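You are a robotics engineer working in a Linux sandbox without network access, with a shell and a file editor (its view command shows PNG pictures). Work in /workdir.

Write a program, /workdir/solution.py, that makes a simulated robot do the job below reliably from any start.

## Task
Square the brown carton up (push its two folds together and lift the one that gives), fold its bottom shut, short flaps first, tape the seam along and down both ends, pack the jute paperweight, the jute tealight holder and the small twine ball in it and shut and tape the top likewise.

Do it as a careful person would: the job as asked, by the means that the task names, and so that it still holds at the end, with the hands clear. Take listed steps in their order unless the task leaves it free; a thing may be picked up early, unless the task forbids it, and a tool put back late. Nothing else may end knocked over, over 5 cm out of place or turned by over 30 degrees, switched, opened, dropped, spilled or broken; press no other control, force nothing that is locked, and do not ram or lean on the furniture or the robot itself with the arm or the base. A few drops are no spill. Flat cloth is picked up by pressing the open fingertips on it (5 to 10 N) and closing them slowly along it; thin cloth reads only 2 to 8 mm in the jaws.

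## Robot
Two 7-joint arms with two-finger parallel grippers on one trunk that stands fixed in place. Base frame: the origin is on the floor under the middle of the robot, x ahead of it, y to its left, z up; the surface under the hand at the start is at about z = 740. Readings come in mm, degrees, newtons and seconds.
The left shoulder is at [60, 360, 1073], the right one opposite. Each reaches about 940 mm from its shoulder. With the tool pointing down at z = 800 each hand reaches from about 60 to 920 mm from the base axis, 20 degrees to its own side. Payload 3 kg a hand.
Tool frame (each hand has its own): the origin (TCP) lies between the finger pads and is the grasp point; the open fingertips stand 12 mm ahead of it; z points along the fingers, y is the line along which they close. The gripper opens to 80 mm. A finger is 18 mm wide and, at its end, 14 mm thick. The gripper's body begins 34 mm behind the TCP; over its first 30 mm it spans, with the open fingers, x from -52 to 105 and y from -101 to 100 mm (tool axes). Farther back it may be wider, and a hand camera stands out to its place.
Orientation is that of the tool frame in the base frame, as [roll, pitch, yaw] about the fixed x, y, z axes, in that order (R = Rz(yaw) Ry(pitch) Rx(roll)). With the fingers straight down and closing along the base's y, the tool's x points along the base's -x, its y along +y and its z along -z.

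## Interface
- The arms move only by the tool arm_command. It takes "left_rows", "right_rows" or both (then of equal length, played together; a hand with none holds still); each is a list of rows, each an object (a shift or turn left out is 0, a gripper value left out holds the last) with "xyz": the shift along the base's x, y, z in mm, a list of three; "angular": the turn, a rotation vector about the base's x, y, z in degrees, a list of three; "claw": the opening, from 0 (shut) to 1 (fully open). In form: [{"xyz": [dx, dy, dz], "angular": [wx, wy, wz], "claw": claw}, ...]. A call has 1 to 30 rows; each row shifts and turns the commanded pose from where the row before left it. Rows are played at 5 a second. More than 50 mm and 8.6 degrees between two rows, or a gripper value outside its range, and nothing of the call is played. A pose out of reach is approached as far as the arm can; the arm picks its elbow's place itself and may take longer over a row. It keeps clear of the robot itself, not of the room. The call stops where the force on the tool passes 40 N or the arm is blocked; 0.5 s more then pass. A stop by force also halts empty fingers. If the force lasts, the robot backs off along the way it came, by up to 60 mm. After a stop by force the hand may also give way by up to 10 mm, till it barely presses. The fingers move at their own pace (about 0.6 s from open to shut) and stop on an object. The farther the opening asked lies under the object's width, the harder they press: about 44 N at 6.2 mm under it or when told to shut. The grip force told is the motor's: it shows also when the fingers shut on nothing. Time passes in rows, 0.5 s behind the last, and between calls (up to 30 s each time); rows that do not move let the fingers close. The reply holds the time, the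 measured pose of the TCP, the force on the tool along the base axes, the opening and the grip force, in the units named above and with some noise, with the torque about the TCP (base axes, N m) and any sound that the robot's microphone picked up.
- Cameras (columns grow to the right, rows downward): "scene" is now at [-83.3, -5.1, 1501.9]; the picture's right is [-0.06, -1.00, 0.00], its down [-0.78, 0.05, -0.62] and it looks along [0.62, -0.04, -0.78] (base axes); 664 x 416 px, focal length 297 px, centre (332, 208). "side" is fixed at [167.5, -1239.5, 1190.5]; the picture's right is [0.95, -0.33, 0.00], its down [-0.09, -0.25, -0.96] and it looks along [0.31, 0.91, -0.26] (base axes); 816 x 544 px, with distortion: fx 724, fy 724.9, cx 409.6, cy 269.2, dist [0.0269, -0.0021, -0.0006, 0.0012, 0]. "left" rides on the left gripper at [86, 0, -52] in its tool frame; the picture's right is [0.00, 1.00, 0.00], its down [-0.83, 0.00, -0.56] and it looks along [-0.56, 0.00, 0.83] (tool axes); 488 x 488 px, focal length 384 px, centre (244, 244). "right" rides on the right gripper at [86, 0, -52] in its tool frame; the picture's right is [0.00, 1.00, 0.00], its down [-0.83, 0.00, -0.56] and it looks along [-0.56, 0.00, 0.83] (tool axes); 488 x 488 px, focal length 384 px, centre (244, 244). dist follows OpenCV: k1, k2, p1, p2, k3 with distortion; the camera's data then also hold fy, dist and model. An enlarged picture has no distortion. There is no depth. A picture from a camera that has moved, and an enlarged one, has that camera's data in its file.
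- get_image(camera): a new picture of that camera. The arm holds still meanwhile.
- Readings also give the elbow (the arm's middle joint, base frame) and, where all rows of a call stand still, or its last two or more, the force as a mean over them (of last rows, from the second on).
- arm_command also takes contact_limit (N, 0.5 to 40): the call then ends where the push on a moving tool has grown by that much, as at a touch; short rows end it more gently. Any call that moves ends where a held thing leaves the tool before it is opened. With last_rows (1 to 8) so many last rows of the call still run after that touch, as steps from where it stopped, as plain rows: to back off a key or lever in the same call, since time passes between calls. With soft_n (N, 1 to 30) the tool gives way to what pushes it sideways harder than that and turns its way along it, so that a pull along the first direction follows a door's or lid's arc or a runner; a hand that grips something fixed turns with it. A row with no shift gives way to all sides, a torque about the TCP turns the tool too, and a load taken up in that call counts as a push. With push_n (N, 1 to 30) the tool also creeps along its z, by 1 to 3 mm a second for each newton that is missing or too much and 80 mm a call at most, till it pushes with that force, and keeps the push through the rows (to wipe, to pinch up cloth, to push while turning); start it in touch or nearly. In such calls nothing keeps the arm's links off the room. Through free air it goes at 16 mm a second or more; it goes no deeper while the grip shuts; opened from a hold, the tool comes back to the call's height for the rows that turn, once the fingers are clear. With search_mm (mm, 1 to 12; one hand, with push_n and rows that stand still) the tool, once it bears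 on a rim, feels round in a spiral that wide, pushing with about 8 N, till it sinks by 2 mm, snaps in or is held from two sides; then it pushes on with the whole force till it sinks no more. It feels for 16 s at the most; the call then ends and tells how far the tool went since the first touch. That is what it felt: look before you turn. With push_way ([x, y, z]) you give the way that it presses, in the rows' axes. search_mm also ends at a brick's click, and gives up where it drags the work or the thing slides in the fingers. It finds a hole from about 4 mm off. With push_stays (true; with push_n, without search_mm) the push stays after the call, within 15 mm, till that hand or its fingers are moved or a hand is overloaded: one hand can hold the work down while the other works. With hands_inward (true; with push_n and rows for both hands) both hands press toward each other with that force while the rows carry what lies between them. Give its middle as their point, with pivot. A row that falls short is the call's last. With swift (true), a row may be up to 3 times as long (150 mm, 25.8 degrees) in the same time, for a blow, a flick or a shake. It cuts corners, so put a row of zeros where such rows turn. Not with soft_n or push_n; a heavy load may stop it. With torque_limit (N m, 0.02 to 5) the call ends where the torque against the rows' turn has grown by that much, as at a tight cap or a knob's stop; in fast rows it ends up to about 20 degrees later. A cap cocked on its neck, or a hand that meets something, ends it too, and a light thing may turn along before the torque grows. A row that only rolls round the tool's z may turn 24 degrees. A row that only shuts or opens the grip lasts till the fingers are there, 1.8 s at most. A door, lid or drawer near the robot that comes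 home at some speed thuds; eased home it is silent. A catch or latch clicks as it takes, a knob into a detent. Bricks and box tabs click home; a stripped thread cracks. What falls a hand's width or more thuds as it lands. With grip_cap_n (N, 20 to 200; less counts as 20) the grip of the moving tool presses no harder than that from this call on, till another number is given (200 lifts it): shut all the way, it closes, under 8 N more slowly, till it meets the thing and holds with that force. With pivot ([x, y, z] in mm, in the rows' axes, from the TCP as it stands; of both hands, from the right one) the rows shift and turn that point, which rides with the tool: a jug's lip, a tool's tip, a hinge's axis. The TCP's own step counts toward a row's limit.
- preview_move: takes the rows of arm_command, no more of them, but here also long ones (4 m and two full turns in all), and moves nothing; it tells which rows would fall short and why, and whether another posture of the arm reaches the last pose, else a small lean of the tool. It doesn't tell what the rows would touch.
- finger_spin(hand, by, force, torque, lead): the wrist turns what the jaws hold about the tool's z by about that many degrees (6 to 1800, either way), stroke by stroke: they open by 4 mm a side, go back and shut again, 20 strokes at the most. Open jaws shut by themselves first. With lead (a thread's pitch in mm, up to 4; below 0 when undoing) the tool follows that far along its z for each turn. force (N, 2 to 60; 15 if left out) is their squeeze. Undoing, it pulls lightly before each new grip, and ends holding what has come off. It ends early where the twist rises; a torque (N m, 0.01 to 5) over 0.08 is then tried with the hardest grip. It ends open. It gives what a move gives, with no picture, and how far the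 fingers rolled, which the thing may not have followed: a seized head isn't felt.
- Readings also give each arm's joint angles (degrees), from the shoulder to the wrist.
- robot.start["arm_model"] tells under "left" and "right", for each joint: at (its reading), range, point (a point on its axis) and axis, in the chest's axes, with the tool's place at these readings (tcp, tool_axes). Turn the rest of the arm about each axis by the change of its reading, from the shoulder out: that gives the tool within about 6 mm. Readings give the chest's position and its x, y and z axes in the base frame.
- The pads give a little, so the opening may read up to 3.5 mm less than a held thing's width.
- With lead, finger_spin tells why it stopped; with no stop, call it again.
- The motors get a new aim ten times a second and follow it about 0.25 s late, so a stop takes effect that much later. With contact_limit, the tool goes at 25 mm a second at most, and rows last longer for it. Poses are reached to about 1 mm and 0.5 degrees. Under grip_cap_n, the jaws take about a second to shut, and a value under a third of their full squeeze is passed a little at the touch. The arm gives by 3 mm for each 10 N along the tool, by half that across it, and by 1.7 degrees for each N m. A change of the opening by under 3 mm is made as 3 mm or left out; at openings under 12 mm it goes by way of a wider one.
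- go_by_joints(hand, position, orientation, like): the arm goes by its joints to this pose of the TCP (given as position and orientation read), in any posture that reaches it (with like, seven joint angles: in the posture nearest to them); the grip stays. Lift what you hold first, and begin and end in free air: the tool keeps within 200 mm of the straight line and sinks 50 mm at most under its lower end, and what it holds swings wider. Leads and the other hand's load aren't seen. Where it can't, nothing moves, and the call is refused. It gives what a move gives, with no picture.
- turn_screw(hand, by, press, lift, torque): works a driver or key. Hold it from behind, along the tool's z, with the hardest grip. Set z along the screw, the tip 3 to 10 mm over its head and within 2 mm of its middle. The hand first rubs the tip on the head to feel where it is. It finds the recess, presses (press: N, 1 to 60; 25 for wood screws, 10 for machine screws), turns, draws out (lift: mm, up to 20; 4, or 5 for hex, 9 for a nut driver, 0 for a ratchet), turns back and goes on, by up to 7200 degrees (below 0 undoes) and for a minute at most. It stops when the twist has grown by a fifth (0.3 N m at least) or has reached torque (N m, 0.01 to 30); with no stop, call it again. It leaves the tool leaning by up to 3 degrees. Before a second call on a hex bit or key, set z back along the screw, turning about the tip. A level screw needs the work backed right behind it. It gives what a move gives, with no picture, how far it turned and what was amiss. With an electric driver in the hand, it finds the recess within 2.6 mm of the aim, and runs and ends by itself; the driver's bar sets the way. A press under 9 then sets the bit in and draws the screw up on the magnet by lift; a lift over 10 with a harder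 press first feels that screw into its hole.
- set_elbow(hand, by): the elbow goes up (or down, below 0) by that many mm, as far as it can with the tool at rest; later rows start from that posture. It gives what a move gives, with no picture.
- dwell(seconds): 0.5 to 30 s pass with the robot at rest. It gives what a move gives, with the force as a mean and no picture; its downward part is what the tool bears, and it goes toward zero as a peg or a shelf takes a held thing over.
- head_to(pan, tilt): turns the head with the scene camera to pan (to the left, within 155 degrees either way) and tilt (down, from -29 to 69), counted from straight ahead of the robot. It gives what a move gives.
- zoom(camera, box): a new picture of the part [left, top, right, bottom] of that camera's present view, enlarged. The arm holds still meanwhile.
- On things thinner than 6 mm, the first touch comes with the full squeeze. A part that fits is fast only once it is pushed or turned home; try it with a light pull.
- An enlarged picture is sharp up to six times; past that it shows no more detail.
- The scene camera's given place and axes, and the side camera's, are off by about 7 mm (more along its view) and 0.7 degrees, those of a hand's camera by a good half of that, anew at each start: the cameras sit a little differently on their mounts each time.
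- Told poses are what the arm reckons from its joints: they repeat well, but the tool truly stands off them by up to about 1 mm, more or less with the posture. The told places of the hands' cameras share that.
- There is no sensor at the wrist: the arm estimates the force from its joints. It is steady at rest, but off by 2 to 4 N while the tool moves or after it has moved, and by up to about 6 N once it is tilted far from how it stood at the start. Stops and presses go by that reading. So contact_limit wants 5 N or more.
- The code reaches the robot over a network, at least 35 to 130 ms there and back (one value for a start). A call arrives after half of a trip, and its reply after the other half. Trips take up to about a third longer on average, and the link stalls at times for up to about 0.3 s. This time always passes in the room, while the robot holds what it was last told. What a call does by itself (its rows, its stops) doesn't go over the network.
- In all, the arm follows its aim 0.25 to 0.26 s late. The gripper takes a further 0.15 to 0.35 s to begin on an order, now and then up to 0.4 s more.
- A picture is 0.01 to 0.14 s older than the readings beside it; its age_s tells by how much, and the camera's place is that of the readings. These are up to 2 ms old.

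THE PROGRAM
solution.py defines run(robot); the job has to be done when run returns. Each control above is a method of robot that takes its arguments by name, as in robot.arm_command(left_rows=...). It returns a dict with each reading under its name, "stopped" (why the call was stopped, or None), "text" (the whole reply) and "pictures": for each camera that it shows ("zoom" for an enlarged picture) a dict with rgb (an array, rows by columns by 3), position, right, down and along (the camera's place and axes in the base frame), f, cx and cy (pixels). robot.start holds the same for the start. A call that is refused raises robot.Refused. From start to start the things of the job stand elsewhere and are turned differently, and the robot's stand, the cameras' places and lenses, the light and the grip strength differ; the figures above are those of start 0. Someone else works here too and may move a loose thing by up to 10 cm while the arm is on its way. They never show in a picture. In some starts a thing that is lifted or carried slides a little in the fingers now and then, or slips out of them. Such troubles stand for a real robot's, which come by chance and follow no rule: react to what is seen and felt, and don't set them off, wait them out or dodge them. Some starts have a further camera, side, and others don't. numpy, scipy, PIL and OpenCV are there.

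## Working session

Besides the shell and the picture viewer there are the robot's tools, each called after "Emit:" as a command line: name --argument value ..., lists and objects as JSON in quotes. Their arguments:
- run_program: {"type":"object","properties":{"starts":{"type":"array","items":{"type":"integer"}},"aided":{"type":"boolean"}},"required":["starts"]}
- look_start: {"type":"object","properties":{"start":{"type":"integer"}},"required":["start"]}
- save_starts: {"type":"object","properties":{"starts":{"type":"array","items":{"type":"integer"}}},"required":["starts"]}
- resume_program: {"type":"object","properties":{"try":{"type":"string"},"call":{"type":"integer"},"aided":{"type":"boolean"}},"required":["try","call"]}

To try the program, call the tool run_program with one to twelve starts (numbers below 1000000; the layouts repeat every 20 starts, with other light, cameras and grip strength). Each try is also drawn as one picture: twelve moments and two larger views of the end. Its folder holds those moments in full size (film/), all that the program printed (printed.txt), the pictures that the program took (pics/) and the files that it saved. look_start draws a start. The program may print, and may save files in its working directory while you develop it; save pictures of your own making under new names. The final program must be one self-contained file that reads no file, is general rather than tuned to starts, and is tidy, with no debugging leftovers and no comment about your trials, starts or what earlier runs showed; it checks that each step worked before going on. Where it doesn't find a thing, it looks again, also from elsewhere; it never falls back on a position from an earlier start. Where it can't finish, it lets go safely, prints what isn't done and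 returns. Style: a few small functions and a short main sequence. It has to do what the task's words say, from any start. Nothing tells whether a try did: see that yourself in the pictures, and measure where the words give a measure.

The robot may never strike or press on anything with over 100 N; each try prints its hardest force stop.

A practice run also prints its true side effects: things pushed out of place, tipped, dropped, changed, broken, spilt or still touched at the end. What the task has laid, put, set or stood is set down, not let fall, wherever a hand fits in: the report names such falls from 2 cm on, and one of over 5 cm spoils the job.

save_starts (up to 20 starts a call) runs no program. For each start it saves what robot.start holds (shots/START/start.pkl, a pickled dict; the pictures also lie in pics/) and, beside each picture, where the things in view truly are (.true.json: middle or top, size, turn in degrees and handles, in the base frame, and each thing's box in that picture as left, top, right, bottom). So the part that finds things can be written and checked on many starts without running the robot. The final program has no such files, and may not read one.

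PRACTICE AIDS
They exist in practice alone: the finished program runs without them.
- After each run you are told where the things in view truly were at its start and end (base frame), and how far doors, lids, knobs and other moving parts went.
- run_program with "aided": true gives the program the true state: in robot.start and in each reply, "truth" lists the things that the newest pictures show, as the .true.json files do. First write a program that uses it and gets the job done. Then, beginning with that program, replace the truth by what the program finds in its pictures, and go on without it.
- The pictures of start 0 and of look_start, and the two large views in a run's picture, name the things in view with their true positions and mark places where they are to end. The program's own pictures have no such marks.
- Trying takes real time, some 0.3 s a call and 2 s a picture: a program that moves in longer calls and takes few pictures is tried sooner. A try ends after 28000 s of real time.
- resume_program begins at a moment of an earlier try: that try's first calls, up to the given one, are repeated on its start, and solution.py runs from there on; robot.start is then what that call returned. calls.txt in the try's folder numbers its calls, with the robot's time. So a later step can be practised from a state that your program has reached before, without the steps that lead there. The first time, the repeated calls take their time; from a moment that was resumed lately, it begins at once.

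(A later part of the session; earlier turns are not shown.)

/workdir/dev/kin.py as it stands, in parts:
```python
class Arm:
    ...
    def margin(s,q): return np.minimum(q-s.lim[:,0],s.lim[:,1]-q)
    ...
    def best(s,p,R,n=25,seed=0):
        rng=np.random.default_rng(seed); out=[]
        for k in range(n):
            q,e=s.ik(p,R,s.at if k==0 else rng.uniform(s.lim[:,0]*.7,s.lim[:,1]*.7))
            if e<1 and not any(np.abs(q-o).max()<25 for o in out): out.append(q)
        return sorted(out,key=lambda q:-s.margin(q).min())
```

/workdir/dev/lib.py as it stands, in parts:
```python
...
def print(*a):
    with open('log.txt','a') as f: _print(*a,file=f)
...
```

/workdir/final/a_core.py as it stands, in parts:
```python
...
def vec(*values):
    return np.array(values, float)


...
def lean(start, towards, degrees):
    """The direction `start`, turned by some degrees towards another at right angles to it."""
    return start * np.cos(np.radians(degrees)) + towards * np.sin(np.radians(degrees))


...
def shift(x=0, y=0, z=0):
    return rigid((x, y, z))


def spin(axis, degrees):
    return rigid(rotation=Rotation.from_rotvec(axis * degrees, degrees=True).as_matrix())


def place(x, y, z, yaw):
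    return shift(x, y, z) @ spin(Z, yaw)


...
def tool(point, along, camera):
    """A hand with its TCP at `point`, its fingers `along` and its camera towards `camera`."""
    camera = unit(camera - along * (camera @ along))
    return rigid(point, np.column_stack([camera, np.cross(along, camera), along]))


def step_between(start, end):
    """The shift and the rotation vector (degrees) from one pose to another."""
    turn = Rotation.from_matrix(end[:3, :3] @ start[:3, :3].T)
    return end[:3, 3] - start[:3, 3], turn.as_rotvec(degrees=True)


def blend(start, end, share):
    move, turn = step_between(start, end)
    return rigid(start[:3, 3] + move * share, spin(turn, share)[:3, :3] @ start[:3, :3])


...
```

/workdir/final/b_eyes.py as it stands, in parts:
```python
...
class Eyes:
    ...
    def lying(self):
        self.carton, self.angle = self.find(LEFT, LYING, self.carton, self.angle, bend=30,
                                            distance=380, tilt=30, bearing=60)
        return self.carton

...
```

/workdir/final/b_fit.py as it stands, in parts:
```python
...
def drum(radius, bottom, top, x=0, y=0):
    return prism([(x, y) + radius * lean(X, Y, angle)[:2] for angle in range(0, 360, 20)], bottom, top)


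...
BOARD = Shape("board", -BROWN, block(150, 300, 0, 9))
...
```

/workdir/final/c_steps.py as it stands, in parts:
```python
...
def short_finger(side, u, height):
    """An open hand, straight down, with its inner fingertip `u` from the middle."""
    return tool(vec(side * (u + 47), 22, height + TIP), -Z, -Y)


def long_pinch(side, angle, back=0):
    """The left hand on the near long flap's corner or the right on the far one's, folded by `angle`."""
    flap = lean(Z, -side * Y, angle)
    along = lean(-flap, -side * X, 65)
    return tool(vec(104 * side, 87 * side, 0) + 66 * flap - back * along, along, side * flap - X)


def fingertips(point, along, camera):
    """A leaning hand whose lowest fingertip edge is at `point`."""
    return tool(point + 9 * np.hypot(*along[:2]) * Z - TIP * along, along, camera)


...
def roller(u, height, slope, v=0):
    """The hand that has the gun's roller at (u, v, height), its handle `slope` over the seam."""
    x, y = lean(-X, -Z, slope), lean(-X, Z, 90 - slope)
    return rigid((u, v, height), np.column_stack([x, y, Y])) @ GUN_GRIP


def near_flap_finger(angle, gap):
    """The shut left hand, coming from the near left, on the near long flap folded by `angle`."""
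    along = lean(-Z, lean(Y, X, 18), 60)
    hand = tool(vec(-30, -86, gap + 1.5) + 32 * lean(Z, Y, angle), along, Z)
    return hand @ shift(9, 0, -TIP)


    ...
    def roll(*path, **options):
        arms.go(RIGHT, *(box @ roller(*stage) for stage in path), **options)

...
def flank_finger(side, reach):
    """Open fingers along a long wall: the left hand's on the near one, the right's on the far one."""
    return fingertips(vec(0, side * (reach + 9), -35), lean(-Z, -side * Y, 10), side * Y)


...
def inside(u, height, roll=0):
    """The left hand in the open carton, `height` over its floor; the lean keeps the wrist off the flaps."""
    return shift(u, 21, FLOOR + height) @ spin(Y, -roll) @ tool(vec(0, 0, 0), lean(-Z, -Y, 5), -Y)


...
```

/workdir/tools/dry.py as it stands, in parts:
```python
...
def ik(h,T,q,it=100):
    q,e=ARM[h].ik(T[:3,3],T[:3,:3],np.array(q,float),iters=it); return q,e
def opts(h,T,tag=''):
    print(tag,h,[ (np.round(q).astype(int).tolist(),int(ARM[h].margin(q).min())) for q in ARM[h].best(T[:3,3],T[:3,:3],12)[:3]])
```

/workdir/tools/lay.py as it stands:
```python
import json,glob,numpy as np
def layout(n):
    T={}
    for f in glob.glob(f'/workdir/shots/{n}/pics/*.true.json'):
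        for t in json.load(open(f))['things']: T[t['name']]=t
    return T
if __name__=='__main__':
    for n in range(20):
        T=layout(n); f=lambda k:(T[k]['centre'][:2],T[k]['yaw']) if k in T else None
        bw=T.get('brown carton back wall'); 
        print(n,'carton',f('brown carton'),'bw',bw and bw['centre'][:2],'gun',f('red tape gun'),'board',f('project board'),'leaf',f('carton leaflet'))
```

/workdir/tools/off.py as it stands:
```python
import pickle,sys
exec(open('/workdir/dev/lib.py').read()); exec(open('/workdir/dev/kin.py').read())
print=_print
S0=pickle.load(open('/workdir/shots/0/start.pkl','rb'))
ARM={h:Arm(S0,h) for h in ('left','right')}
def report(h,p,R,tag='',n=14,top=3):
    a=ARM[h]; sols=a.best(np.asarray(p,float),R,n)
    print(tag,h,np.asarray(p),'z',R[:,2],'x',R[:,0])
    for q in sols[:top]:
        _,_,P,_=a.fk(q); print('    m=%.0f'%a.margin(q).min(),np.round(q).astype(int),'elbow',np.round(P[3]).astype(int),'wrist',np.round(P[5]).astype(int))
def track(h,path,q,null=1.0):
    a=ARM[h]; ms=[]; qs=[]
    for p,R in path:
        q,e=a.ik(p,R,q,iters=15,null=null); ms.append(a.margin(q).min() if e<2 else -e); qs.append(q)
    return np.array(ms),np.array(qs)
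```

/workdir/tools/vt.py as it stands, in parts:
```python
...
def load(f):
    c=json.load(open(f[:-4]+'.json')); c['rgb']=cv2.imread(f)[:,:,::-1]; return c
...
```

```bash
cd /workdir && python3 - <<'E'
import json
L=json.load(open('tools/layouts.json'))
print(type(L))
it = L.items() if isinstance(L,dict) else enumerate(L)
for k,v in it:
    def r(x):
        if isinstance(x,(list,tuple)): return [r(i) for i in x]
        if isinstance(x,dict): return {a:r(b) for a,b in x.items()}
        if isinstance(x,float): return round(x)
        return x
    print(k,r(v))
E
cat tools/dry.py; cat tools/lay2.py; cat tools/lg.sh; ls tools
```

```text
<class 'dict'>
0 {'O': [548, -150], 'yaw': -83, 'gun': [623, -621, 0], 'board': [496, 182, 20], 'foot': 690, 'things': {'jute paperweight': [496, 182, 20], 'jute tealight holder': [530, 88, 20], 'small twine ball': [462, 276, 20]}}
1 {'O': [420, -90], 'yaw': -90, 'gun': [585, -529, 0], 'board': [431, 269, -32], 'foot': 620, 'things': {'jute paperweight': [431, 269, -32], 'jute tealight holder': [378, 184, -32], 'small twine ball': [483, 354, -32]}}
2 {'O': [409, -45], 'yaw': -104, 'gun': [613, -471, -6], 'board': [471, 290, -45], 'foot': 590, 'things': {'jute paperweight': [471, 290, -45], 'jute tealight holder': [401, 219, -45], 'small twine ball': [542, 361, -45]}}
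3 {'O': [470, -240], 'yaw': -90, 'gun': [645, -684, 1], 'board': [505, 95, -153], 'foot': 680, 'things': {'jute paperweight': [505, 95, -153], 'jute tealight holder': [459, 184, -153], 'small twine ball': [551, 6, -153]}}
4 {'O': [570, -190], 'yaw': -90, 'gun': [748, -626, 1], 'board': [720, 152, 34], 'foot': 770, 'things': {'jute paperweight': [720, 152, 34], 'jute tealight holder': [776, 69, 34], 'small twine ball': [664, 235, 34]}}
5 {'O': [637, -209], 'yaw': -89, 'gun': [901, -670, 0], 'board': [703, 113, -158], 'foot': 880, 'things': {'jute paperweight': [703, 113, -158], 'jute tealight holder': [666, 206, -158], 'small twine ball': [741, 21, -158]}}
6 {'O': [405, -196], 'yaw': -67, 'gun': [663, -594, 13], 'board': [419, 121, -8], 'foot': 680, 'things': {'jute paperweight': [419, 121, -8], 'jute tealight holder': [405, 22, -8], 'small twine ball': [433, 220, -8]}}
7 {'O': [470, -140], 'yaw': -90, 'gun': [638, -575, 0], 'board': [566, 148, 98], 'foot': 665, 'things': {'jute paperweight': [566, 148, 98], 'jute tealight holder': [665, 162, 98], 'small twine ball': [467, 134, 98]}}
8 {'O': [661, -217], 'yaw': -61, 'gun': [862, -584, 18], 'board': [751, 112, 35], 'foot': 930, 'things': {'jute paperweight': [751, 112, 35], 'jute tealight holder': [809, 31, 35], 'small twine ball': [693, 194, 35]}}
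9 {'O': [547, -173], 'yaw': -72, 'gun': [779, -555, 8], 'board': [628, 199, -84], 'foot': 790, 'things': {'jute paperweight': [628, 199, -84], 'jute tealight holder': [528, 188, -84], 'small twine ball': [727, 209, -84]}}
10 {'O': [678, -224], 'yaw': -71, 'gun': [836, -638, -10], 'board': [644, 161, -171], 'foot': 840, 'things': {'jute paperweight': [644, 161, -171], 'jute tealight holder': [628, 260, -171], 'small twine ball': [660, 63, -171]}}
11 {'O': [466, -126], 'yaw': -108, 'gun': [602, -586, -21], 'board': [470, 232, -141], 'foot': 660, 'things': {'jute paperweight': [470, 232, -141], 'jute tealight holder': [408, 310, -141], 'small twine ball': [533, 154, -141]}}
12 {'O': [420, -140], 'yaw': -90, 'gun': [586, -569, 1], 'board': [551, 145, -92], 'foot': 615, 'things': {'jute paperweight': [551, 145, -92], 'jute tealight holder': [451, 148, -92], 'small twine ball': [651, 142, -92]}}
13 {'O': [522, -182], 'yaw': -85, 'gun': [716, -702, -13], 'board': [645, 162, 138], 'foot': 770, 'things': {'jute paperweight': [645, 162, 138], 'jute tealight holder': [712, 236, 138], 'small twine ball': [577, 87, 138]}}
14 {'O': [520, -90], 'yaw': -90, 'gun': [692, -530, 1], 'board': [578, 245, 76], 'foot': 720, 'things': {'jute paperweight': [578, 245, 76], 'jute tealight holder': [675, 220, 76], 'small twine ball': [481, 270, 76]}}
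15 {'O': [420, -140], 'yaw': -90, 'gun': [590, -578, 0], 'board': [489, 153, 97], 'foot': 630, 'things': {'jute paperweight': [489, 153, 97], 'jute tealight holder': [588, 166, 97], 'small twine ball': [390, 141, 97]}}
16 {'O': [408, -153], 'yaw': -78, 'gun': [582, -655, -6], 'board': [619, 150, 123], 'foot': 680, 'things': {'jute paperweight': [619, 150, 123], 'jute tealight holder': [703, 204, 123], 'small twine ball': [535, 96, 123]}}
17 {'O': [483, -201], 'yaw': -85, 'gun': [698, -629, -3], 'board': [631, 126, -72], 'foot': 800, 'things': {'jute paperweight': [631, 126, -72], 'jute tealight holder': [536, 95, -72], 'small twine ball': [726, 157, -72]}}
18 {'O': [503, -151], 'yaw': -88, 'gun': [620, -538, 18], 'board': [526, 142, 110], 'foot': 680, 'things': {'jute paperweight': [526, 142, 110], 'jute tealight holder': [620, 176, 110], 'small twine ball': [432, 107, 110]}}
19 {'O': [562, -79], 'yaw': -95, 'gun': [690, -592, 5], 'board': [667, 205, 102], 'foot': 730, 'things': {'jute paperweight': [667, 205, 102], 'jute tealight holder': [765, 226, 102], 'small twine ball': [569, 185, 102]}}
exec(open('/workdir/tools/off.py').read())
import importlib.util
sp=importlib.util.spec_from_file_location('sol','/workdir/solution.py'); S=importlib.util.module_from_spec(sp); sp.loader.exec_module(S)
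def ik(h,T,q,it=100):
    q,e=ARM[h].ik(T[:3,3],T[:3,:3],np.array(q,float),iters=it); return q,e
def opts(h,T,tag=''):
    print(tag,h,[ (np.round(q).astype(int).tolist(),int(ARM[h].margin(q).min())) for q in ARM[h].best(T[:3,3],T[:3,:3],12)[:3]])
exec(open('/workdir/tools/lay.py').read().split("if __name__")[0])
EDGES=[275,280,275,270,370,505,272,270,510,425,465,275,272,360,310,272,268,365,270,310]
FOOT=[690,620,590,680,770,880,680,665,930,790,840,660,615,770,720,630,680,800,680,730]
def R2(a): a=np.radians(a); return np.array([[np.cos(a),-np.sin(a)],[np.sin(a),np.cos(a)]])
def rect(c,yaw,a,b,n=12):
    t=np.linspace(-1,1,n); p=np.vstack([np.c_[t*a,t*0+b],np.c_[t*a,t*0-b],np.c_[t*0+a,t*b],np.c_[t*0-a,t*b]]); return p@R2(yaw).T+c
def scene(n):
    T=layout(n); t=T['brown carton back wall']; V=-np.array(t['axis'][:2]); V/=np.linalg.norm(V); yaw=np.degrees(np.arctan2(-V[0],V[1]))
    O=np.array(t['centre'][:2])+R2(yaw)@[-170,0]
    b=T['project board']; g=T['red tape gun']; go=np.array(g['centre'][:2])+R2(g['yaw'])@[140.5,-50]
    a=np.linspace(0,6.283,24); gun=np.vstack([np.c_[-105.3+53*np.cos(a),60+53*np.sin(a)],np.c_[np.linspace(-298,-168,8),np.full(8,44)],[[12,0],[-11,26]]])@R2(g['yaw']).T+go
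    return dict(O=O,yaw=yaw,board=rect(np.array(b['centre'][:2]),b['yaw'],b['size'][0]/2,b['size'][1]/2,31),gun=gun,b=b,g=g,T=T,go=go)
if __name__=='__main__':
    for n in range(20):
        s=scene(n); O=s['O']; e=EDGES[n]; o=[]
        for x in (e+60,e+100,e+140):
            B=s['board'][abs(s['board'][:,0]-x)<55]; G=s['gun'][abs(s['gun'][:,0]-x)<55]
            l=B[:,1].min() if len(B) else 999; r=G[:,1].max() if len(G) else -999
            o.append('%4d..%4d (%4d)'%(r,l,l-r))
        lf=s['T']['carton leaflet']['centre']
        print('%2d e%d f%d O%s %4d gun%s %3d brd%s %4d'%(n,e,lf[0]-96,O.astype(int),s['yaw'],s['go'].astype(int),s['g']['yaw'],s['b']['centre'][:2],s['b']['yaw']),*o,'all',int(s['board'][:,1].min()-s['gun'][:,1].max()))
#!/bin/bash
# compact log of the newest run: lg.sh [from] [to] [dir]
d=${3:-$(/workdir/tools/last.sh)}
awk -v a=${1:-0} -v b=${2:-9999} '{ if ($1+0>0) n=$1+0; if (n>=a && n<=b) print }' $d/log.txt | grep -v "^[0-9]* [a-z_:0-9]* \(dwe\|get\|go_\)\|^[0-9]* look" | sed -e 's/ arm / /' -e 's/ rw=\(89\|90\|91\)//' -e 's/ t90//' | awk -F'|' '{ if (NF>1 && $2==p) print $1; else print; if (NF>1) p=$2 }' | cut -c1-190
caps.py
dry.py
geo.py
last.sh
lay.py
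lay2.py
layouts.json
lg.sh
off.py
ortho.py
sheet.py
vt.py
```

```bash
cd /workdir && cat tools/off.py; cat tools/vt.py; cat tools/sheet.py; ls shots/5 shots/5/*; ls runs 2>/dev/null | tail -5; cat tools/last.sh
```

```text
import pickle,sys
exec(open('/workdir/dev/lib.py').read()); exec(open('/workdir/dev/kin.py').read())
print=_print
S0=pickle.load(open('/workdir/shots/0/start.pkl','rb'))
ARM={h:Arm(S0,h) for h in ('left','right')}
def report(h,p,R,tag='',n=14,top=3):
    a=ARM[h]; sols=a.best(np.asarray(p,float),R,n)
    print(tag,h,np.asarray(p),'z',R[:,2],'x',R[:,0])
    for q in sols[:top]:
        _,_,P,_=a.fk(q); print('    m=%.0f'%a.margin(q).min(),np.round(q).astype(int),'elbow',np.round(P[3]).astype(int),'wrist',np.round(P[5]).astype(int))
def track(h,path,q,null=1.0):
    a=ARM[h]; ms=[]; qs=[]
    for p,R in path:
        q,e=a.ik(p,R,q,iters=15,null=null); ms.append(a.margin(q).min() if e<2 else -e); qs.append(q)
    return np.array(ms),np.array(qs)
import sys,json,pickle,time,glob
sys.path.insert(0,'/workdir')
exec(open('/workdir/final/a_core.py').read()+open('/workdir/final/b_fit.py').read())
np.set_printoptions(precision=1,suppress=True,linewidth=200)
def load(f):
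    c=json.load(open(f[:-4]+'.json')); c['rgb']=cv2.imread(f)[:,:,::-1]; return c
def draw(v,shape,st,im=None,k=1,col=(0,255,0)):
    if im is None: im=cv2.resize(np.uint8(v.rgb[:,:,::-1]),None,fx=k,fy=k,interpolation=cv2.INTER_CUBIC)
    px=(v.project(shape.corners(st[None]))[0]+.5)*k-.5
    for p in shape.parts: cv2.polylines(im,[np.int32(cv2.convexHull(np.float32(px[p]))*16)],True,col,1,cv2.LINE_AA,4)
    return im
def grid(ims,cols,k=1):
    ims=list(ims)+[ims[0]*0]*(-len(ims)%cols)
    return cv2.resize(np.vstack([np.hstack(ims[i:i+cols]) for i in range(0,len(ims),cols)]),None,fx=k,fy=k,interpolation=cv2.INTER_AREA)
import sys, cv2, numpy as np
def sheet(paths, out, cols=2, scale=1.0, labels=None):
    ims=[]
    for i,p in enumerate(paths):
        im=cv2.imread(p) if isinstance(p,str) else p.copy()
        im=cv2.resize(im,None,fx=scale,fy=scale,interpolation=cv2.INTER_AREA if scale<1 else cv2.INTER_CUBIC)
        lab = labels[i] if labels else (p[-32:] if isinstance(p,str) else str(i))
        cv2.putText(im,lab,(4,14),0,0.45,(0,0,0),3); cv2.putText(im,lab,(4,14),0,0.45,(0,255,255),1)
        ims.append(im)
    h=max(i.shape[0] for i in ims); w=max(i.shape[1] for i in ims)
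    rows=(len(ims)+cols-1)//cols
    S=np.zeros((rows*h,cols*w,3),np.uint8)
    for k,im in enumerate(ims):
        r,c=divmod(k,cols); S[r*h:r*h+im.shape[0],c*w:c*w+im.shape[1]]=im
    cv2.imwrite(out,S)
if __name__=='__main__':
    sheet(sys.argv[4:],sys.argv[1],int(sys.argv[2]),float(sys.argv[3]))
shots/5/start.pkl

shots/5:
pics
start.pkl

shots/5/pics:
000_left.json
000_left.png
000_left.true.json
000_right.json
000_right.png
000_right.true.json
000_scene.json
000_scene.png
000_scene.true.json
000_side.json
000_side.png
000_side.true.json
046_start10
046_start2
047_start1
048_start1
049_start1
#!/bin/bash
ls -d /workdir/runs/* | tail -${1:-1} | head -1
```

```bash
cd /workdir && python3 tools/sheet.py view/a.png 2 1.0 shots/5/pics/000_scene.png shots/8/pics/000_scene.png shots/10/pics/000_scene.png shots/9/pics/000_scene.png; cat dev/kin.py; python3 tools/lay2.py
```

```text
class Arm:
    def __init__(s,start,h):
        m=start['arm_model'][h]; s.h=h
        s.at=np.array(m['at']); s.lim=np.array(m['range'])
        c=np.array(start['chest position'])
        s.pt=np.array(m['point'])+c; s.ax=np.array([unit(a) for a in m['axis']])
        s.tcp=np.array(m['tcp'])+c; s.R0=Rot.from_matrix(np.array(m['tool_axes']).T).as_matrix()
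        s.K=[np.array([[0,-a[2],a[1]],[a[2],0,-a[0]],[-a[1],a[0],0]]) for a in s.ax]
    def fk(s,q):
        R=np.eye(3); t=np.zeros(3); P=[];W=[]
        for i,a in enumerate(np.radians(q-s.at)):
            P.append(R@s.pt[i]+t); W.append(R@s.ax[i]); K=s.K[i]
            Ri=np.eye(3)+np.sin(a)*K+(1-np.cos(a))*K@K
            t=t+R@(s.pt[i]-Ri@s.pt[i]); R=R@Ri
        return R@s.tcp+t,R@s.R0,np.array(P),np.array(W)
    def margin(s,q): return np.minimum(q-s.lim[:,0],s.lim[:,1]-q)
    def ik(s,p,R,q,iters=60,null=1.0):
        q=np.array(q,float)
        for it in range(iters):
            p0,R0,P,W=s.fk(q)
            e=np.r_[(p-p0)/300,Rot.from_matrix(R@R0.T).as_rotvec()]
            J=np.vstack([np.cross(W,p0-P).T/300,W.T])
            Ji=J.T@np.linalg.inv(J@J.T+1e-3*np.eye(6))
            g=np.exp(-(q-s.lim[:,0])/20)-np.exp(-(s.lim[:,1]-q)/20)
            dq=Ji@e+(null*0.3*(np.eye(7)-Ji@J)@g if it<iters-5 else 0)
            dq*=min(1,0.3/max(np.abs(dq).max(),1e-9))
            q=np.clip(q+np.degrees(dq),s.lim[:,0],s.lim[:,1])
            if np.abs(dq).max()<1e-4: break
        p0,R0,P,W=s.fk(q)
        return q,np.linalg.norm(p-p0)+5*np.degrees(Rot.from_matrix(R@R0.T).magnitude())
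    def best(s,p,R,n=25,seed=0):
        rng=np.random.default_rng(seed); out=[]
        for k in range(n):
            q,e=s.ik(p,R,s.at if k==0 else rng.uniform(s.lim[:,0]*.7,s.lim[:,1]*.7))
            if e<1 and not any(np.abs(q-o).max()<25 for o in out): out.append(q)
        return sorted(out,key=lambda q:-s.margin(q).min())Traceback (most recent call last):
  File "/workdir/tools/lay2.py", line 15, in <module>
    s=scene(n); O=s['O']; e=EDGES[n]; o=[]
  File "/workdir/tools/lay2.py", line 10, in scene
    b=T['project board']; g=T['red tape gun']; go=np.array(g['centre'][:2])+R2(g['yaw'])@[140.5,-50]
                            ~^^^^^^^^^^^^^^^^
KeyError: 'red tape gun'
```

View /workdir/view/a.png

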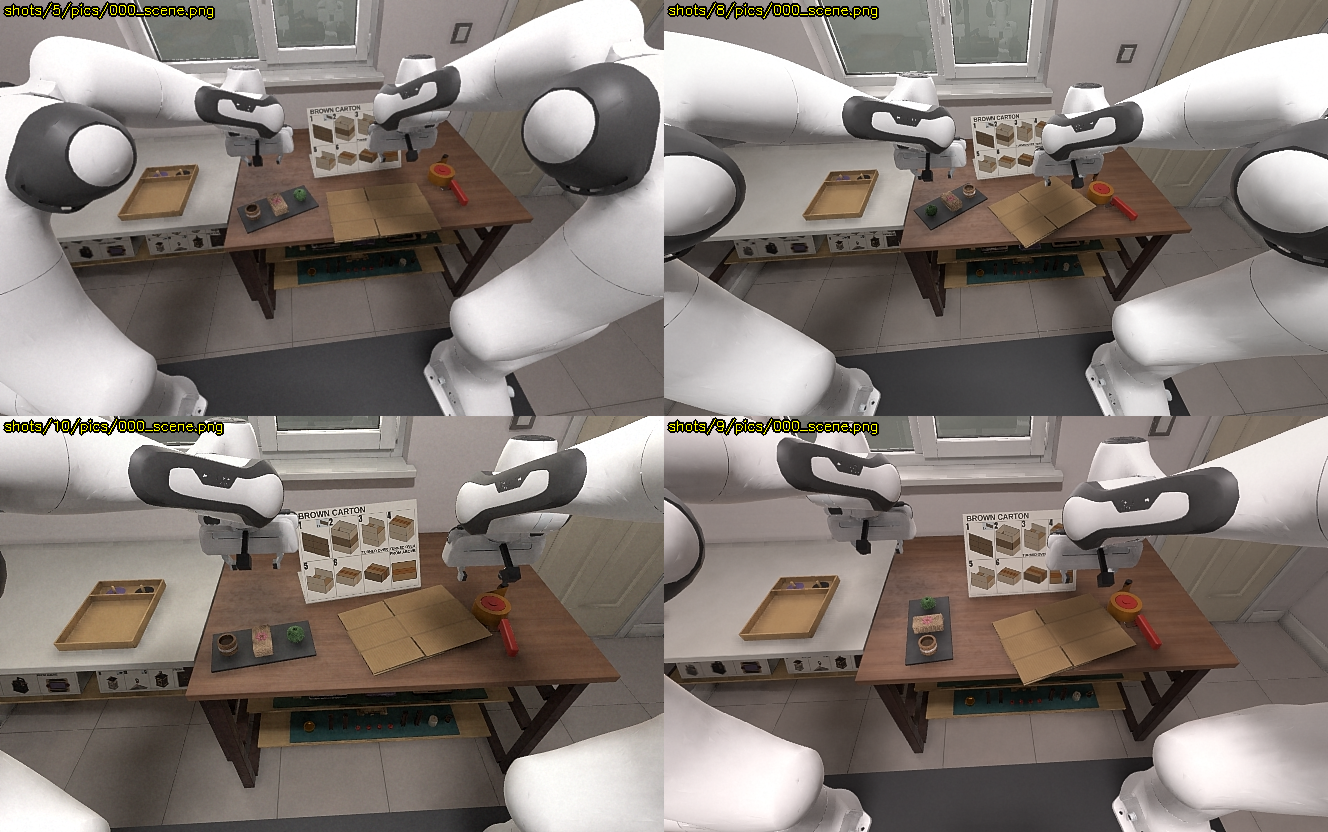

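```bash
cd /workdir && cat > tools/map1.py <<'E'
exec(open('/workdir/tools/dry.py').read())
from multiprocessing import Pool
X,Y,Z=np.eye(3)
def poses(x,y):
    W=S.place(x,y,740,-90); B=S.shift(z=187)@W; T=S.shift(z=103.5)@W
    o={}
    o['ins']=('left',[T@S.inside(20,28),T@S.inside(26,40,7),T@S.inside(0,260)],[-20,30,0,90,0,60,-90])
    o['strd']=('left',[b@S.fingertips(S.vec(-35,0,h),S.lean(-Z,X,20),-X) for b in(B,T) for h in(-3,150)],[-20,30,0,90,0,60,0])
    o['shrt']=('left',[b@S.short_finger(-1,u,h) for b in(B,T) for u,h in((66,-4),(150,146))],[-20,30,0,90,0,60,-90])
    o['lpin']=('left',[b@S.long_pinch(-1,a) for b in(B,T) for a in(0,75)],[-20,30,0,90,0,60,0])
    o['rpin']=('right',[b@S.long_pinch(1,a) for b in(B,T) for a in(0,75)],[20,30,0,90,0,60,0])
    o['rhold']=('right',[b@S.fingertips(S.vec(0,-26,h),S.lean(-Z,-Y,30),-Y) for b in(B,T) for h in(-6,130)],[20,30,0,90,0,60,0])
    o['roll']=('right',[b@S.roller(*a) for b in(B,T) for a in((-160,80,84,10),(-165,20,84),(-150,-52,84),(-110,75,84,12))],[20,30,0,90,0,60,0])
    return o
def job(a):
    x,y=a; r={}
    for n,(h,Ts,q) in poses(x,y).items():
        m=99
        for T in Ts:
            s=ARM[h].best(T[:3,3],T[:3,:3],4) ; q2,e=ik(h,T,q)
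            if e<1: s.append(q2)
            if not s: m=min(m,-e); continue
            m=min(m,max(min(ARM[h].margin(k).min(),k[3]-24) for k in s))
        r[n]=m
    return a,r
if __name__=='__main__':
    pts=[(385,-100),(385,-280),(450,-120),(450,-200),(450,-280),(490,-180),(490,-230),(520,-140),(520,-200),(520,-250),(550,-100),(550,-150),(550,-200),(590,-60),(590,-100),(590,-150),(590,-200)]
    with Pool(2) as p:
        for a,r in p.imap(job,pts): print(a,' '.join('%s %3d'%kv for kv in r.items()),flush=True)
E
time python3 tools/map1.py
```

```text
(385, -100) ins  56 strd  34 shrt  29 lpin  11 rpin   6 rhold  35 roll  47
(385, -280) ins  39 strd  52 shrt  53 lpin  26 rpin  17 rhold  22 roll  41
(450, -120) ins  55 strd  45 shrt  40 lpin  22 rpin  17 rhold  44 roll  26
(450, -200) ins  46 strd  51 shrt  50 lpin  32 rpin  19 rhold  38 roll  40
(450, -280) ins  26 strd  57 shrt  62 lpin  37 rpin  26 rhold  34 roll  37
(490, -180) ins  44 strd  53 shrt  54 lpin  34 rpin  25 rhold  47 roll  18
(490, -230) ins  35 strd  56 shrt  61 lpin  41 rpin  28 rhold  44 roll  30
(520, -140) ins  46 strd  55 shrt  54 lpin  33 rpin  29 rhold  56 roll -44
(520, -200) ins  36 strd  57 shrt  62 lpin  41 rpin  31 rhold  52 roll -19
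(520, -250) ins  -2 strd  55 shrt  58 lpin  48 rpin  34 rhold  50 roll  12
(550, -100) ins  47 strd  56 shrt  56 lpin  34 rpin  34 rhold  67 roll -96
(550, -150) ins  40 strd  58 shrt  61 lpin  39 rpin  34 rhold  62 roll -72
(550, -200) ins  27 strd  57 shrt  60 lpin  45 rpin  36 rhold  59 roll -51
(590, -60) ins  46 strd  60 shrt  60 lpin  37 rpin  42 rhold  56 roll -146
(590, -100) ins  41 strd  60 shrt  64 lpin  40 rpin  41 rhold  61 roll -131
(590, -150) ins  32 strd  58 shrt  60 lpin  45 rpin  42 rhold  65 roll -113
(590, -200) ins -11 strd  53 shrt  55 lpin  47 rpin  43 rhold  67 roll -96
real	0m16.880s
user	0m31.387s
sys	0m0.082s
```

```bash
cd /workdir && cat > tools/map2.py <<'E'
exec(open('/workdir/tools/dry.py').read())
from multiprocessing import Pool
X,Y,Z=np.eye(3)
PATH=[(230, 120, 60), (60, 85, 80, 10), (-160, 80, 84, 10), (-165, 20, 84), (-150, -52, 84),(-135,-4,84),(-143,75,84,10),(-110,19,84),(118,12,80),(144,20,45),(130,-52,45),(140,-52,58),(190,-52,58),(260,110,64)]
def dense(Ts):
    o=[Ts[0]]
    for a,b in zip(Ts,Ts[1:]):
        m,t=S.step_between(a,b); n=int(max(np.linalg.norm(m)/40,np.linalg.norm(t)/8))+1
        o+=[S.blend(a,b,(i+1)/n) for i in range(n)]
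    return o
def trk(h,Ts,q):
    out=[]
    for a,b in zip(Ts,Ts[1:]):
        m=99
        for T in dense([a,b])[1:]:
            q,e=ARM[h].ik(T[:3,3],T[:3,:3],q,iters=20); m=min(m,min(ARM[h].margin(q).min(),q[3]-24) if e<2 else -e)
        out.append(int(m))
    return out,q
def job(a):
    x,y,rim,gx,gy=a; B=S.place(x,y,rim,-180); G=S.place(gx+140,gy-50,770.5,0)@S.GUN_GRIP
    q,e=ik('right',S.shift(z=150)@G,[0,30,0,90,0,60,0])
    Ts=[S.shift(z=150)@G,G,S.shift(z=150)@G]+[B@S.roller(*p) for p in PATH]+[S.shift(z=200)@G]
    return a,trk('right',Ts,q)
if __name__=='__main__':
    pts=[(x,y,r,860,-600) for x,y in((500,-130),(530,-130),(575,-130),(575,-190),(610,-190)) for r in(927,843.5)]
    with Pool(2) as p:
        for a,r in p.imap(job,pts): print(a,r[0],flush=True)
E
time python3 tools/map2.py
```

```text
(500, -130, 927, 860, -600) [36, 41, -60, -4, 34, 58, 63, 61, 57, 57, 13, -300, -398, -399, -369, -292, -45]
(500, -130, 843.5, 860, -600) [36, 41, -194, -233, 28, 66, 63, 59, 60, 54, 10, -473, -463, -939, -910, -1261, -553]
(530, -130, 927, 860, -600) [36, 41, -14, 3, 39, 57, 64, 64, 55, 59, 18, -331, -430, -434, -374, -322, 0]
(530, -130, 843.5, 860, -600) [36, 41, -222, -108, 34, 65, 69, 66, 64, 61, 15, -420, -490, -999, -1229, -1328, -559]
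(575, -130, 927, 860, -600) [36, 41, 4, 9, 46, 53, 60, 61, 52, 56, 25, -47, -44, 1, -69, -89, 5]
(575, -130, 843.5, 860, -600) [36, 41, -87, 1, 42, 61, 62, 65, 61, 65, 23, -70, -32, 3, -39, -197, -49]
(575, -190, 927, 860, -600) [36, 41, 4, 9, 47, 54, 60, 61, 53, 57, 25, -79, -85, -13, -106, -109, 7]
(575, -190, 843.5, 860, -600) [36, 41, -81, 0, 42, 61, 61, 65, 61, 65, 22, -119, -74, 0, -87, -213, -13]
(610, -190, 927, 860, -600) [36, 41, 8, 14, 47, 49, 55, 58, 50, 55, 31, 1, 1, 5, 0, -8, 11]
(610, -190, 843.5, 860, -600) [36, 41, -4, 6, 48, 54, 55, 59, 58, 62, 28, -6, 1, 7, 1, -69, 3]
real	0m1.975s
user	0m3.376s
sys	0m0.092s
```

```bash
cd /workdir && cat > tools/map3.py <<'E'
exec(open('/workdir/tools/map2.py').read().split("def job")[0])
def job(a):
    x,y,yaw,rim=a; B=S.place(x,y,rim,yaw); G=S.place(860+140,-650,770.5,0)@S.GUN_GRIP
    q,e=ik('right',S.shift(z=150)@G,[0,30,0,90,0,60,0])
    Ts=[S.shift(z=150)@G]+[B@S.roller(*p) for p in PATH]+[S.shift(z=200)@G]
    return a,trk('right',Ts,q)
if __name__=='__main__':
    pts=[(x,y,yaw,r) for x,y in((515,-150),(545,-150),(575,-150),(575,-190)) for yaw in(-165,-150,-135,-120) for r in(927,843.5)]
    with Pool(2) as p:
        for a,r in p.imap(job,pts): print(a,' '.join('%4d'%k for k in r[0]),flush=True)
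E
time python3 tools/map3.py
```

```text
(515, -150, -165, 927)    9   13   46   56   62   64   56   60   25  -31  -43    0  -43  -30   13
(515, -150, -165, 843.5)    0    4   41   62   62   66   63   67   22  -76  -54    0  -57  -76    5
(515, -150, -150, 927)   25   27   47   50   56   61   53   60   37   14   13   15   13   14   29
(515, -150, -150, 843.5)   17   20   52   55   57   60   59   65   33   11   12   15   11   11   21
(515, -150, -135, 927)   43   45   31   35   44   49   38   48   51   33   31   32   31   32   47
(515, -150, -135, 843.5)   35   37   40   42   47   52   46   53   47   30   30   31   29   29   39
(515, -150, -120, 927)   36   39    1   18   32   38   21   35   53   52   49   50   50   36   41
(515, -150, -120, 843.5)   47   49   25   29   36   42   33   42   57   49   48   49   48   47   51
(545, -150, -165, 927)   12   16   50   53   60   61   53   58   30    2    1    5    1    1   16
(545, -150, -165, 843.5)    3    8   47   60   58   61   61   65   27   -7    1    5    0  -22    8
(545, -150, -150, 927)   28   31   35   38   46   51   42   51   42   19   18   20   17   18   32
(545, -150, -150, 843.5)   20   24   43   44   49   54   49   56   39   16   17   20   16   15   25
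(545, -150, -135, 927)   45   48   -2   15   30   37   21   35   55   38   36   38   36   37   49
(545, -150, -135, 843.5)   40   42   23   27   34   40   32   42   53   35   35   37   34   34   44
(545, -150, -120, 927)   36   38  -32  -22    3   22  -21   16   43   54   55   56   55   36   42
(545, -150, -120, 843.5)   46   48  -21   -7   18   27    6   27   47   54   54   55   54   47   51
(575, -150, -165, 927)   15   20   42   44   51   56   48   55   35    6    6   10    5    6   19
(575, -150, -165, 843.5)    7   12   49   50   53   56   54   61   32    4    6   10    5    2   11
(575, -150, -150, 927)   32   35   13   20   32   40   27   39   48   23   23   25   22   23   36
(575, -150, -150, 843.5)   24   28   28   30   36   42   36   45   45   21   22   25   21   20   29
(575, -150, -135, 927)   46   48  -36  -27   -4   20  -21   17   46   43   41   43   41   42   48
(575, -150, -135, 843.5)   45   47  -23  -17  -15 -112  -36   27   49   40   40   42   40   39   49
(575, -150, -120, 927)   36   38  -72  -59  -36  -23  -55  -29 -1726 -1863 -1748 -1655 -1696 -1927 -1367
(575, -150, -120, 843.5)   46   48  -51  -44  -31  -16  -34  -15 -506 -1972 -1901 -1816 -1728 -1660 -1596
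(575, -190, -165, 927)   18   22   42   44   51   56   48   56   36    9    8   11    8    8   22
(575, -190, -165, 843.5)   10   15   49   50   53   57   54   61   33    6    8   12    7    5   15
(575, -190, -150, 927)   35   38   16   23   34   41   29   41   49   27   25   28   25   26   39
(575, -190, -150, 843.5)   28   31   30   32   38   44   38   46   46   24   24   27   24   23   32
(575, -190, -135, 927)   42   45  -37  -26   10   24  -20 -277 -1981 -1917 -1262 -1486 -1498 -1464 -1511
(575, -190, -135, 843.5)   48   51  -17   -3   19   28   15   30   51   43   43   45   43   43   51
(575, -190, -120, 927)   33   35  -64  -51  -28  -16  -48  -23 -1788 -1845 -1660 -1706 -1724 -1752 -1891
(575, -190, -120, 843.5)   43   45  -42  -32  -17   -2  -25    2   38   60   63   64   63   44   50
real	0m4.182s
user	0m8.039s
sys	0m0.075s
```

```bash
cd /workdir && cat > tools/map4.py <<'E'
exec(open('/workdir/tools/map2.py').read().split("def job")[0])
def job(a):
    fx,fy,x,y,slant=a; lying=S.place(fx,fy,740,-90)@S.shift(-10); wall=S.lean(X,Z,72); W=S.place(x,y,740,-90)
    pinch=S.tool(S.vec(-121.5,-125,2)+np.interp(slant,[15,35],[100,80])*wall,S.lean(Y,-wall,slant),-wall)
    clear=lying@pinch@S.shift(z=-60); edge=S.shift(y=136); goal=W@S.shift(-85*wall[0],-85*wall[2],0)
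    Ts=[S.shift(z=200)@clear,clear,lying@pinch]+[S.shift(z=18*s)@S.blend(lying@edge,goal,s)@S.spin(X,-90*s)@np.linalg.inv(edge)@pinch for s in(.25,.5,.75,1)]
    Ts+=[Ts[-1]@S.shift(z=-40)]
    q,e=ik('left',Ts[0],[-25,-60,100,130,-10,35,75])
    r,q2=trk('left',Ts,q)
    return a,e,q,r,q2
if __name__=='__main__':
    pts=[(fx,fy,x,y,s) for fx,fy,x,y in((370,-180,385,-170),(370,-330,385,-280),(430,-280,440,-200),(470,-250,500,-225),(500,-280,540,-150),(545,-280,575,-170)) for s in(35,25,15)]
    with Pool(2) as p:
        for a,e,q,r,q2 in p.imap(job,pts): print(a,int(e),q.astype(int),' '.join('%4d'%k for k in r),q2.astype(int),flush=True)
    for x,yaw in((450,-90),(515,-125),(545,-142),(575,-153)):
        B=S.place(x,-170,927,yaw); opts('left',B@S.near_flap_finger(48,140),str(yaw))
        opts('left',S.shift(z=173)@B@S.flank_finger(-1,130),'  fl'); opts('right',S.shift(z=173)@B@S.flank_finger(1,130),'  fl')
E
time python3 tools/map4.py
```

```text
(370, -180, 385, -170, 35) 0 [  2 -51  81 138  -8  53  74]   33   30   30   32   42   52   54 [-82 -39 109  91  40 111   4]
(370, -180, 385, -170, 25) 0 [  4 -56  83 140 -13  50  79]   27   24   28   29   38   53   72 [ -5  22  58 101  -4  86  37]
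(370, -180, 385, -170, 15) 0 [  4 -61  86 142 -19  47  85]   21   17   26   27   34   48   65 [-12  16  64 108  -6  76  37]
(370, -330, 385, -280, 35) 0 [-26 -54 100 106  -4  62  72]   30   27   35   52   53   47   40 [-94 -53 115  64  55 121  14]
(370, -330, 385, -280, 25) 0 [-23 -57  99 109 -11  58  78]   25   23   31   52   55   50   50 [-86 -48 112  74  49 108  13]
(370, -330, 385, -280, 15) 0 [-20 -62  99 111 -18  55  83]   21   19   26   48   56   51   53 [-77 -43 110  84  44  95  12]
(430, -280, 440, -200, 35) 0 [-23 -51  95 118  -7  52  71]   32   28   37   50   56   49   47 [-97 -50 113  71  47 119   4]
(430, -280, 440, -200, 25) 0 [-20 -56  94 121 -13  48  77]   26   23   32   46   54   51   53 [-88 -44 110  81  43 106   4]
(430, -280, 440, -200, 15) 0 [-18 -62  94 124 -19  44  83]   20   17   25   43   49   52   55 [-80 -39 108  91  39  92   4]
(470, -250, 500, -225, 35) 0 [-23 -49  92 124  -9  46  70]   32   29   38   50   52   33    9 [-121  -64  118   33   61  130   15]
(470, -250, 500, -225, 25) 0 [-20 -55  91 127 -15  41  76]   26   22   32   47   53   45   33 [-105  -56  114   57   51  115    6]
(470, -250, 500, -225, 15) 0 [-19 -62  91 130 -20  37  83]   18   15   24   44   53   49   47 [-95 -50 112  71  46 100   4]
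(500, -280, 540, -150, 35) 0 [-32 -50  97 117  -8  46  68]   31   28   37   52   53   40   23 [-118  -60  116   47   52  128    1]
(500, -280, 540, -150, 25) 0 [-29 -56  95 120 -15  41  75]   25   22   31   48   54   47   40 [-107  -53  112   64   47  113   -2]
(500, -280, 540, -150, 15) 0 [-27 -62  94 123 -21  36  82]   18   15   24   45   52   50   51 [-98 -47 110  77  43  98  -3]
(545, -280, 575, -170, 35) 0 [-39 -50  98 115  -9  43  66]   31   27   37   48   51   15  -33 [-130  -57  140   39   37  125    8]
(545, -280, 575, -170, 25) 0 [-35 -56  96 119 -16  37  74]   24   21   31   50   51   34   15 [-122  -62  114   39   56  121    4]
(545, -280, 575, -170, 15) 0 [-33 -63  94 122 -21  32  81]   17   14   23   50   51   45   38 [-108  -54  112   62   48  104   -1]
-90 left [([93, -5, -30, 130, -88, 40, -68], 43), ([44, -5, 18, 131, -85, 36, -69], 43), ([-31, 29, 104, 131, -102, 63, -70], 43)]
  fl left [([-36, -44, 87, 111, 39, 69, 39], 54), ([65, 4, 2, 113, -11, 59, 73], 46), ([29, 5, 40, 113, -15, 60, 75], 43)]
  fl right [([-51, 43, 89, 103, -37, 87, -134], 55), ([14, 8, 5, 105, 3, 76, -162], 47), ([47, 9, -31, 105, 8, 76, -166], 43)]
-125 left [([-41, 42, 90, 125, -118, 19, -100], 45), ([-44, -20, 93, 124, 119, 14, 76], 42), ([139, -43, -90, 125, -118, 20, -100], 24)]
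  fl left [([-38, -34, 82, 121, 38, 59, -8], 53), ([-17, -7, 69, 123, 4, 50, 15], 51), ([53, -2, 0, 123, -4, 50, 21], 51)]
  fl right [([-45, 17, 59, 104, -7, 74, -128], 70), ([10, 10, -2, 104, 7, 74, -139], 70), ([44, 12, -38, 104, 14, 75, -144], 65)]
-142 left [([25, 5, 20, 120, 94, 20, 71], 47), ([-60, -23, 96, 121, 105, 41, 76], 43), ([-38, 55, 83, 120, -85, 8, -154], 41)]
  fl left [([-35, -1, 81, 120, 2, 50, -7], 53), ([26, 0, 20, 120, 1, 50, -7], 53), ([-53, -51, 81, 116, 58, 73, -42], 47)]
  fl right [([45, 11, -42, 106, 16, 73, -131], 67), ([10, 8, -5, 107, 10, 71, -126], 67), ([-43, 12, 52, 107, -1, 71, -119], 67)]
-153 left [([24, 11, 14, 113, 80, 35, 74], 44), ([-79, -30, 104, 113, 102, 61, 74], 44), ([143, -74, -91, 114, -66, 23, -191], 17)]
  fl left [([-66, -23, 99, 112, 32, 58, -42], 61), ([25, 5, 17, 114, 3, 52, -23], 60)]
  fl right [([45, 11, -44, 106, 17, 71, -122], 67), ([9, 8, -5, 107, 11, 70, -118], 67), ([-43, 12, 50, 107, 0, 69, -111], 67)]
real	0m2.674s
user	0m3.554s
sys	0m0.052s
```

```bash
cd /workdir
cat > tools/room.py <<'E'
exec(open('/workdir/tools/vt.py').read())
L=json.load(open('/workdir/tools/layouts.json'))
E=[265,223,165,225,347,490,200,230,500,415,455,230,180,345,290,190,240,350,240,290]
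def room(gun,board,x,gd,bd,w):
    return max(gun[:,1]+np.interp(abs(gun[:,0]-x),gd,w)), min(board[:,1]-np.interp(abs(board[:,0]-x),bd,w))
for n in range(20):
    l=L[str(n)]; G=place(*l['gun'][:2],0,l['gun'][2])@shift(140.5,-50); B=place(*l['board'][:2],0,l['board'][2])
    gun = np.vstack([drum(53, 0, 0, -105.3, 60), np.linspace((-298, 44, 0), (12, 20, 0), 30)])
    corners = BOARD.fixed[[0, 1, 3, 2]]; board = np.vstack(np.linspace(corners, np.roll(corners, 1, axis=0), 60))
    gun, board = (p @ P[:3, :3].T + P[:3, 3] for p, P in ((gun, G), (board, B)))
    e=E[n]; x=max(e+80,385); lo,hi=room(gun,board,x,[55,100,150,170],[55,100,150,170],[237,160,60,-300])
    mid=(place(*l['O'],0,l['yaw'])@shift(85))[:2,3]
    o=[]
    for fx in np.arange(max(e+45,350),max(e+50,min(mid[0],540))+1,25):
        a,b=room(gun,board,fx,[105,115,145,160],[55,65,145,160],[237,212,212,-300]); o.append('%d:%d..%d(%d)'%(fx,a,b,b-a))
    print(n,'work',x,'%d..%d'%(lo,hi),'flat at',mid.astype(int),*o)
E
python3 tools/room.py
```

```text
0 work 385 -433..-158 flat at [ 557 -234] 350:-413..-196(217) 375:-388..-196(192) 400:-388..-196(192) 425:-388..-221(167) 450:-388..-221(167) 475:-364..-221(142) 500:-352..-221(131) 525:-333..-221(112)
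1 work 385 -297..-134 flat at [ 420 -175] 350:-297..-128(169) 375:-297..-134(162) 400:-297..-134(162)
2 work 385 -250..-106 flat at [ 388 -127] 350:-225..-92(132) 375:-223..-106(117)
3 work 385 -537..-190 flat at [ 470 -325] 350:-480..-262(218) 375:-474..-284(189) 400:-455..-284(170) 425:-455..-284(170) 450:-455..-306(148)
4 work 427 -812..168 flat at [ 570 -275] 392:-863..285(1149) 417:-863..285(1149) 442:-533..5(539) 467:-421..-32(389) 492:-396..-70(326) 517:-396..-105(291)
5 work 570 -907..-174 flat at [ 638 -294] 535:-907..-238(669)
6 work 385 -526..-270 flat at [ 439 -274] 350:-823..-265(558) 375:-423..-268(154) 400:-411..-272(139) 425:-396..-274(121)
7 work 385 -414..-184 flat at [ 470 -225] 350:-369..-159(210) 375:-346..-184(162) 400:-344..-184(160) 425:-344..-184(160) 450:-344..-184(160)
8 work 580 -544..-89 flat at [ 701 -291] 545:-810..-140(669)
9 work 495 -479..-128 flat at [ 573 -254] 460:-786..-128(658) 485:-370..-128(242) 510:-367..-128(238) 535:-345..-128(216)
10 work 535 -546..-230 flat at [ 704 -304] 500:-881..-210(670) 525:-723..-210(512)
11 work 385 -319..-86 flat at [ 440 -206] 350:-296..-127(168) 375:-296..-143(152) 400:-296..-143(152) 425:-296..-143(152)
12 work 385 -340..-163 flat at [ 420 -225] 350:-340..-161(178) 375:-340..-162(177) 400:-340..-163(177)
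13 work 425 -584..-121 flat at [ 529 -266] 390:-946..-152(794) 415:-493..-174(319) 440:-461..-196(264) 465:-436..-211(224) 490:-436..-211(224) 515:-436..-211(224)
14 work 385 -478..-34 flat at [ 520 -175] 350:-767..-23(743) 375:-767..-32(734) 400:-326..-38(288) 425:-313..-44(268) 450:-301..-50(251) 475:-301..-56(245) 500:-301..-62(238)
15 work 385 -346..-176 flat at [ 420 -225] 350:-346..-176(169) 375:-346..-176(169) 400:-346..-176(169)
16 work 385 -407..-84 flat at [ 425 -236] 350:-407..-144(263) 375:-407..-183(224) 400:-407..-206(201) 425:-407..-206(201)
17 work 430 -488..-183 flat at [ 490 -285] 395:-420..-203(216) 420:-416..-203(212) 445:-391..-203(187) 470:-391..-228(162)
18 work 385 -412..-216 flat at [ 505 -236] 350:-375..-202(173) 375:-356..-216(139) 400:-348..-216(131) 425:-343..-216(126) 450:-337..-216(121) 475:-270..-213(56) 500:-252..-202(50)
19 work 385 -546..45 flat at [ 554 -163] 350:-826..365(1192) 375:-826..-36(790) 400:-398..-111(287) 425:-381..-111(269) 450:-373..-111(262) 475:-373..-121(251) 500:-373..-136(237) 525:-373..-136(237)
```

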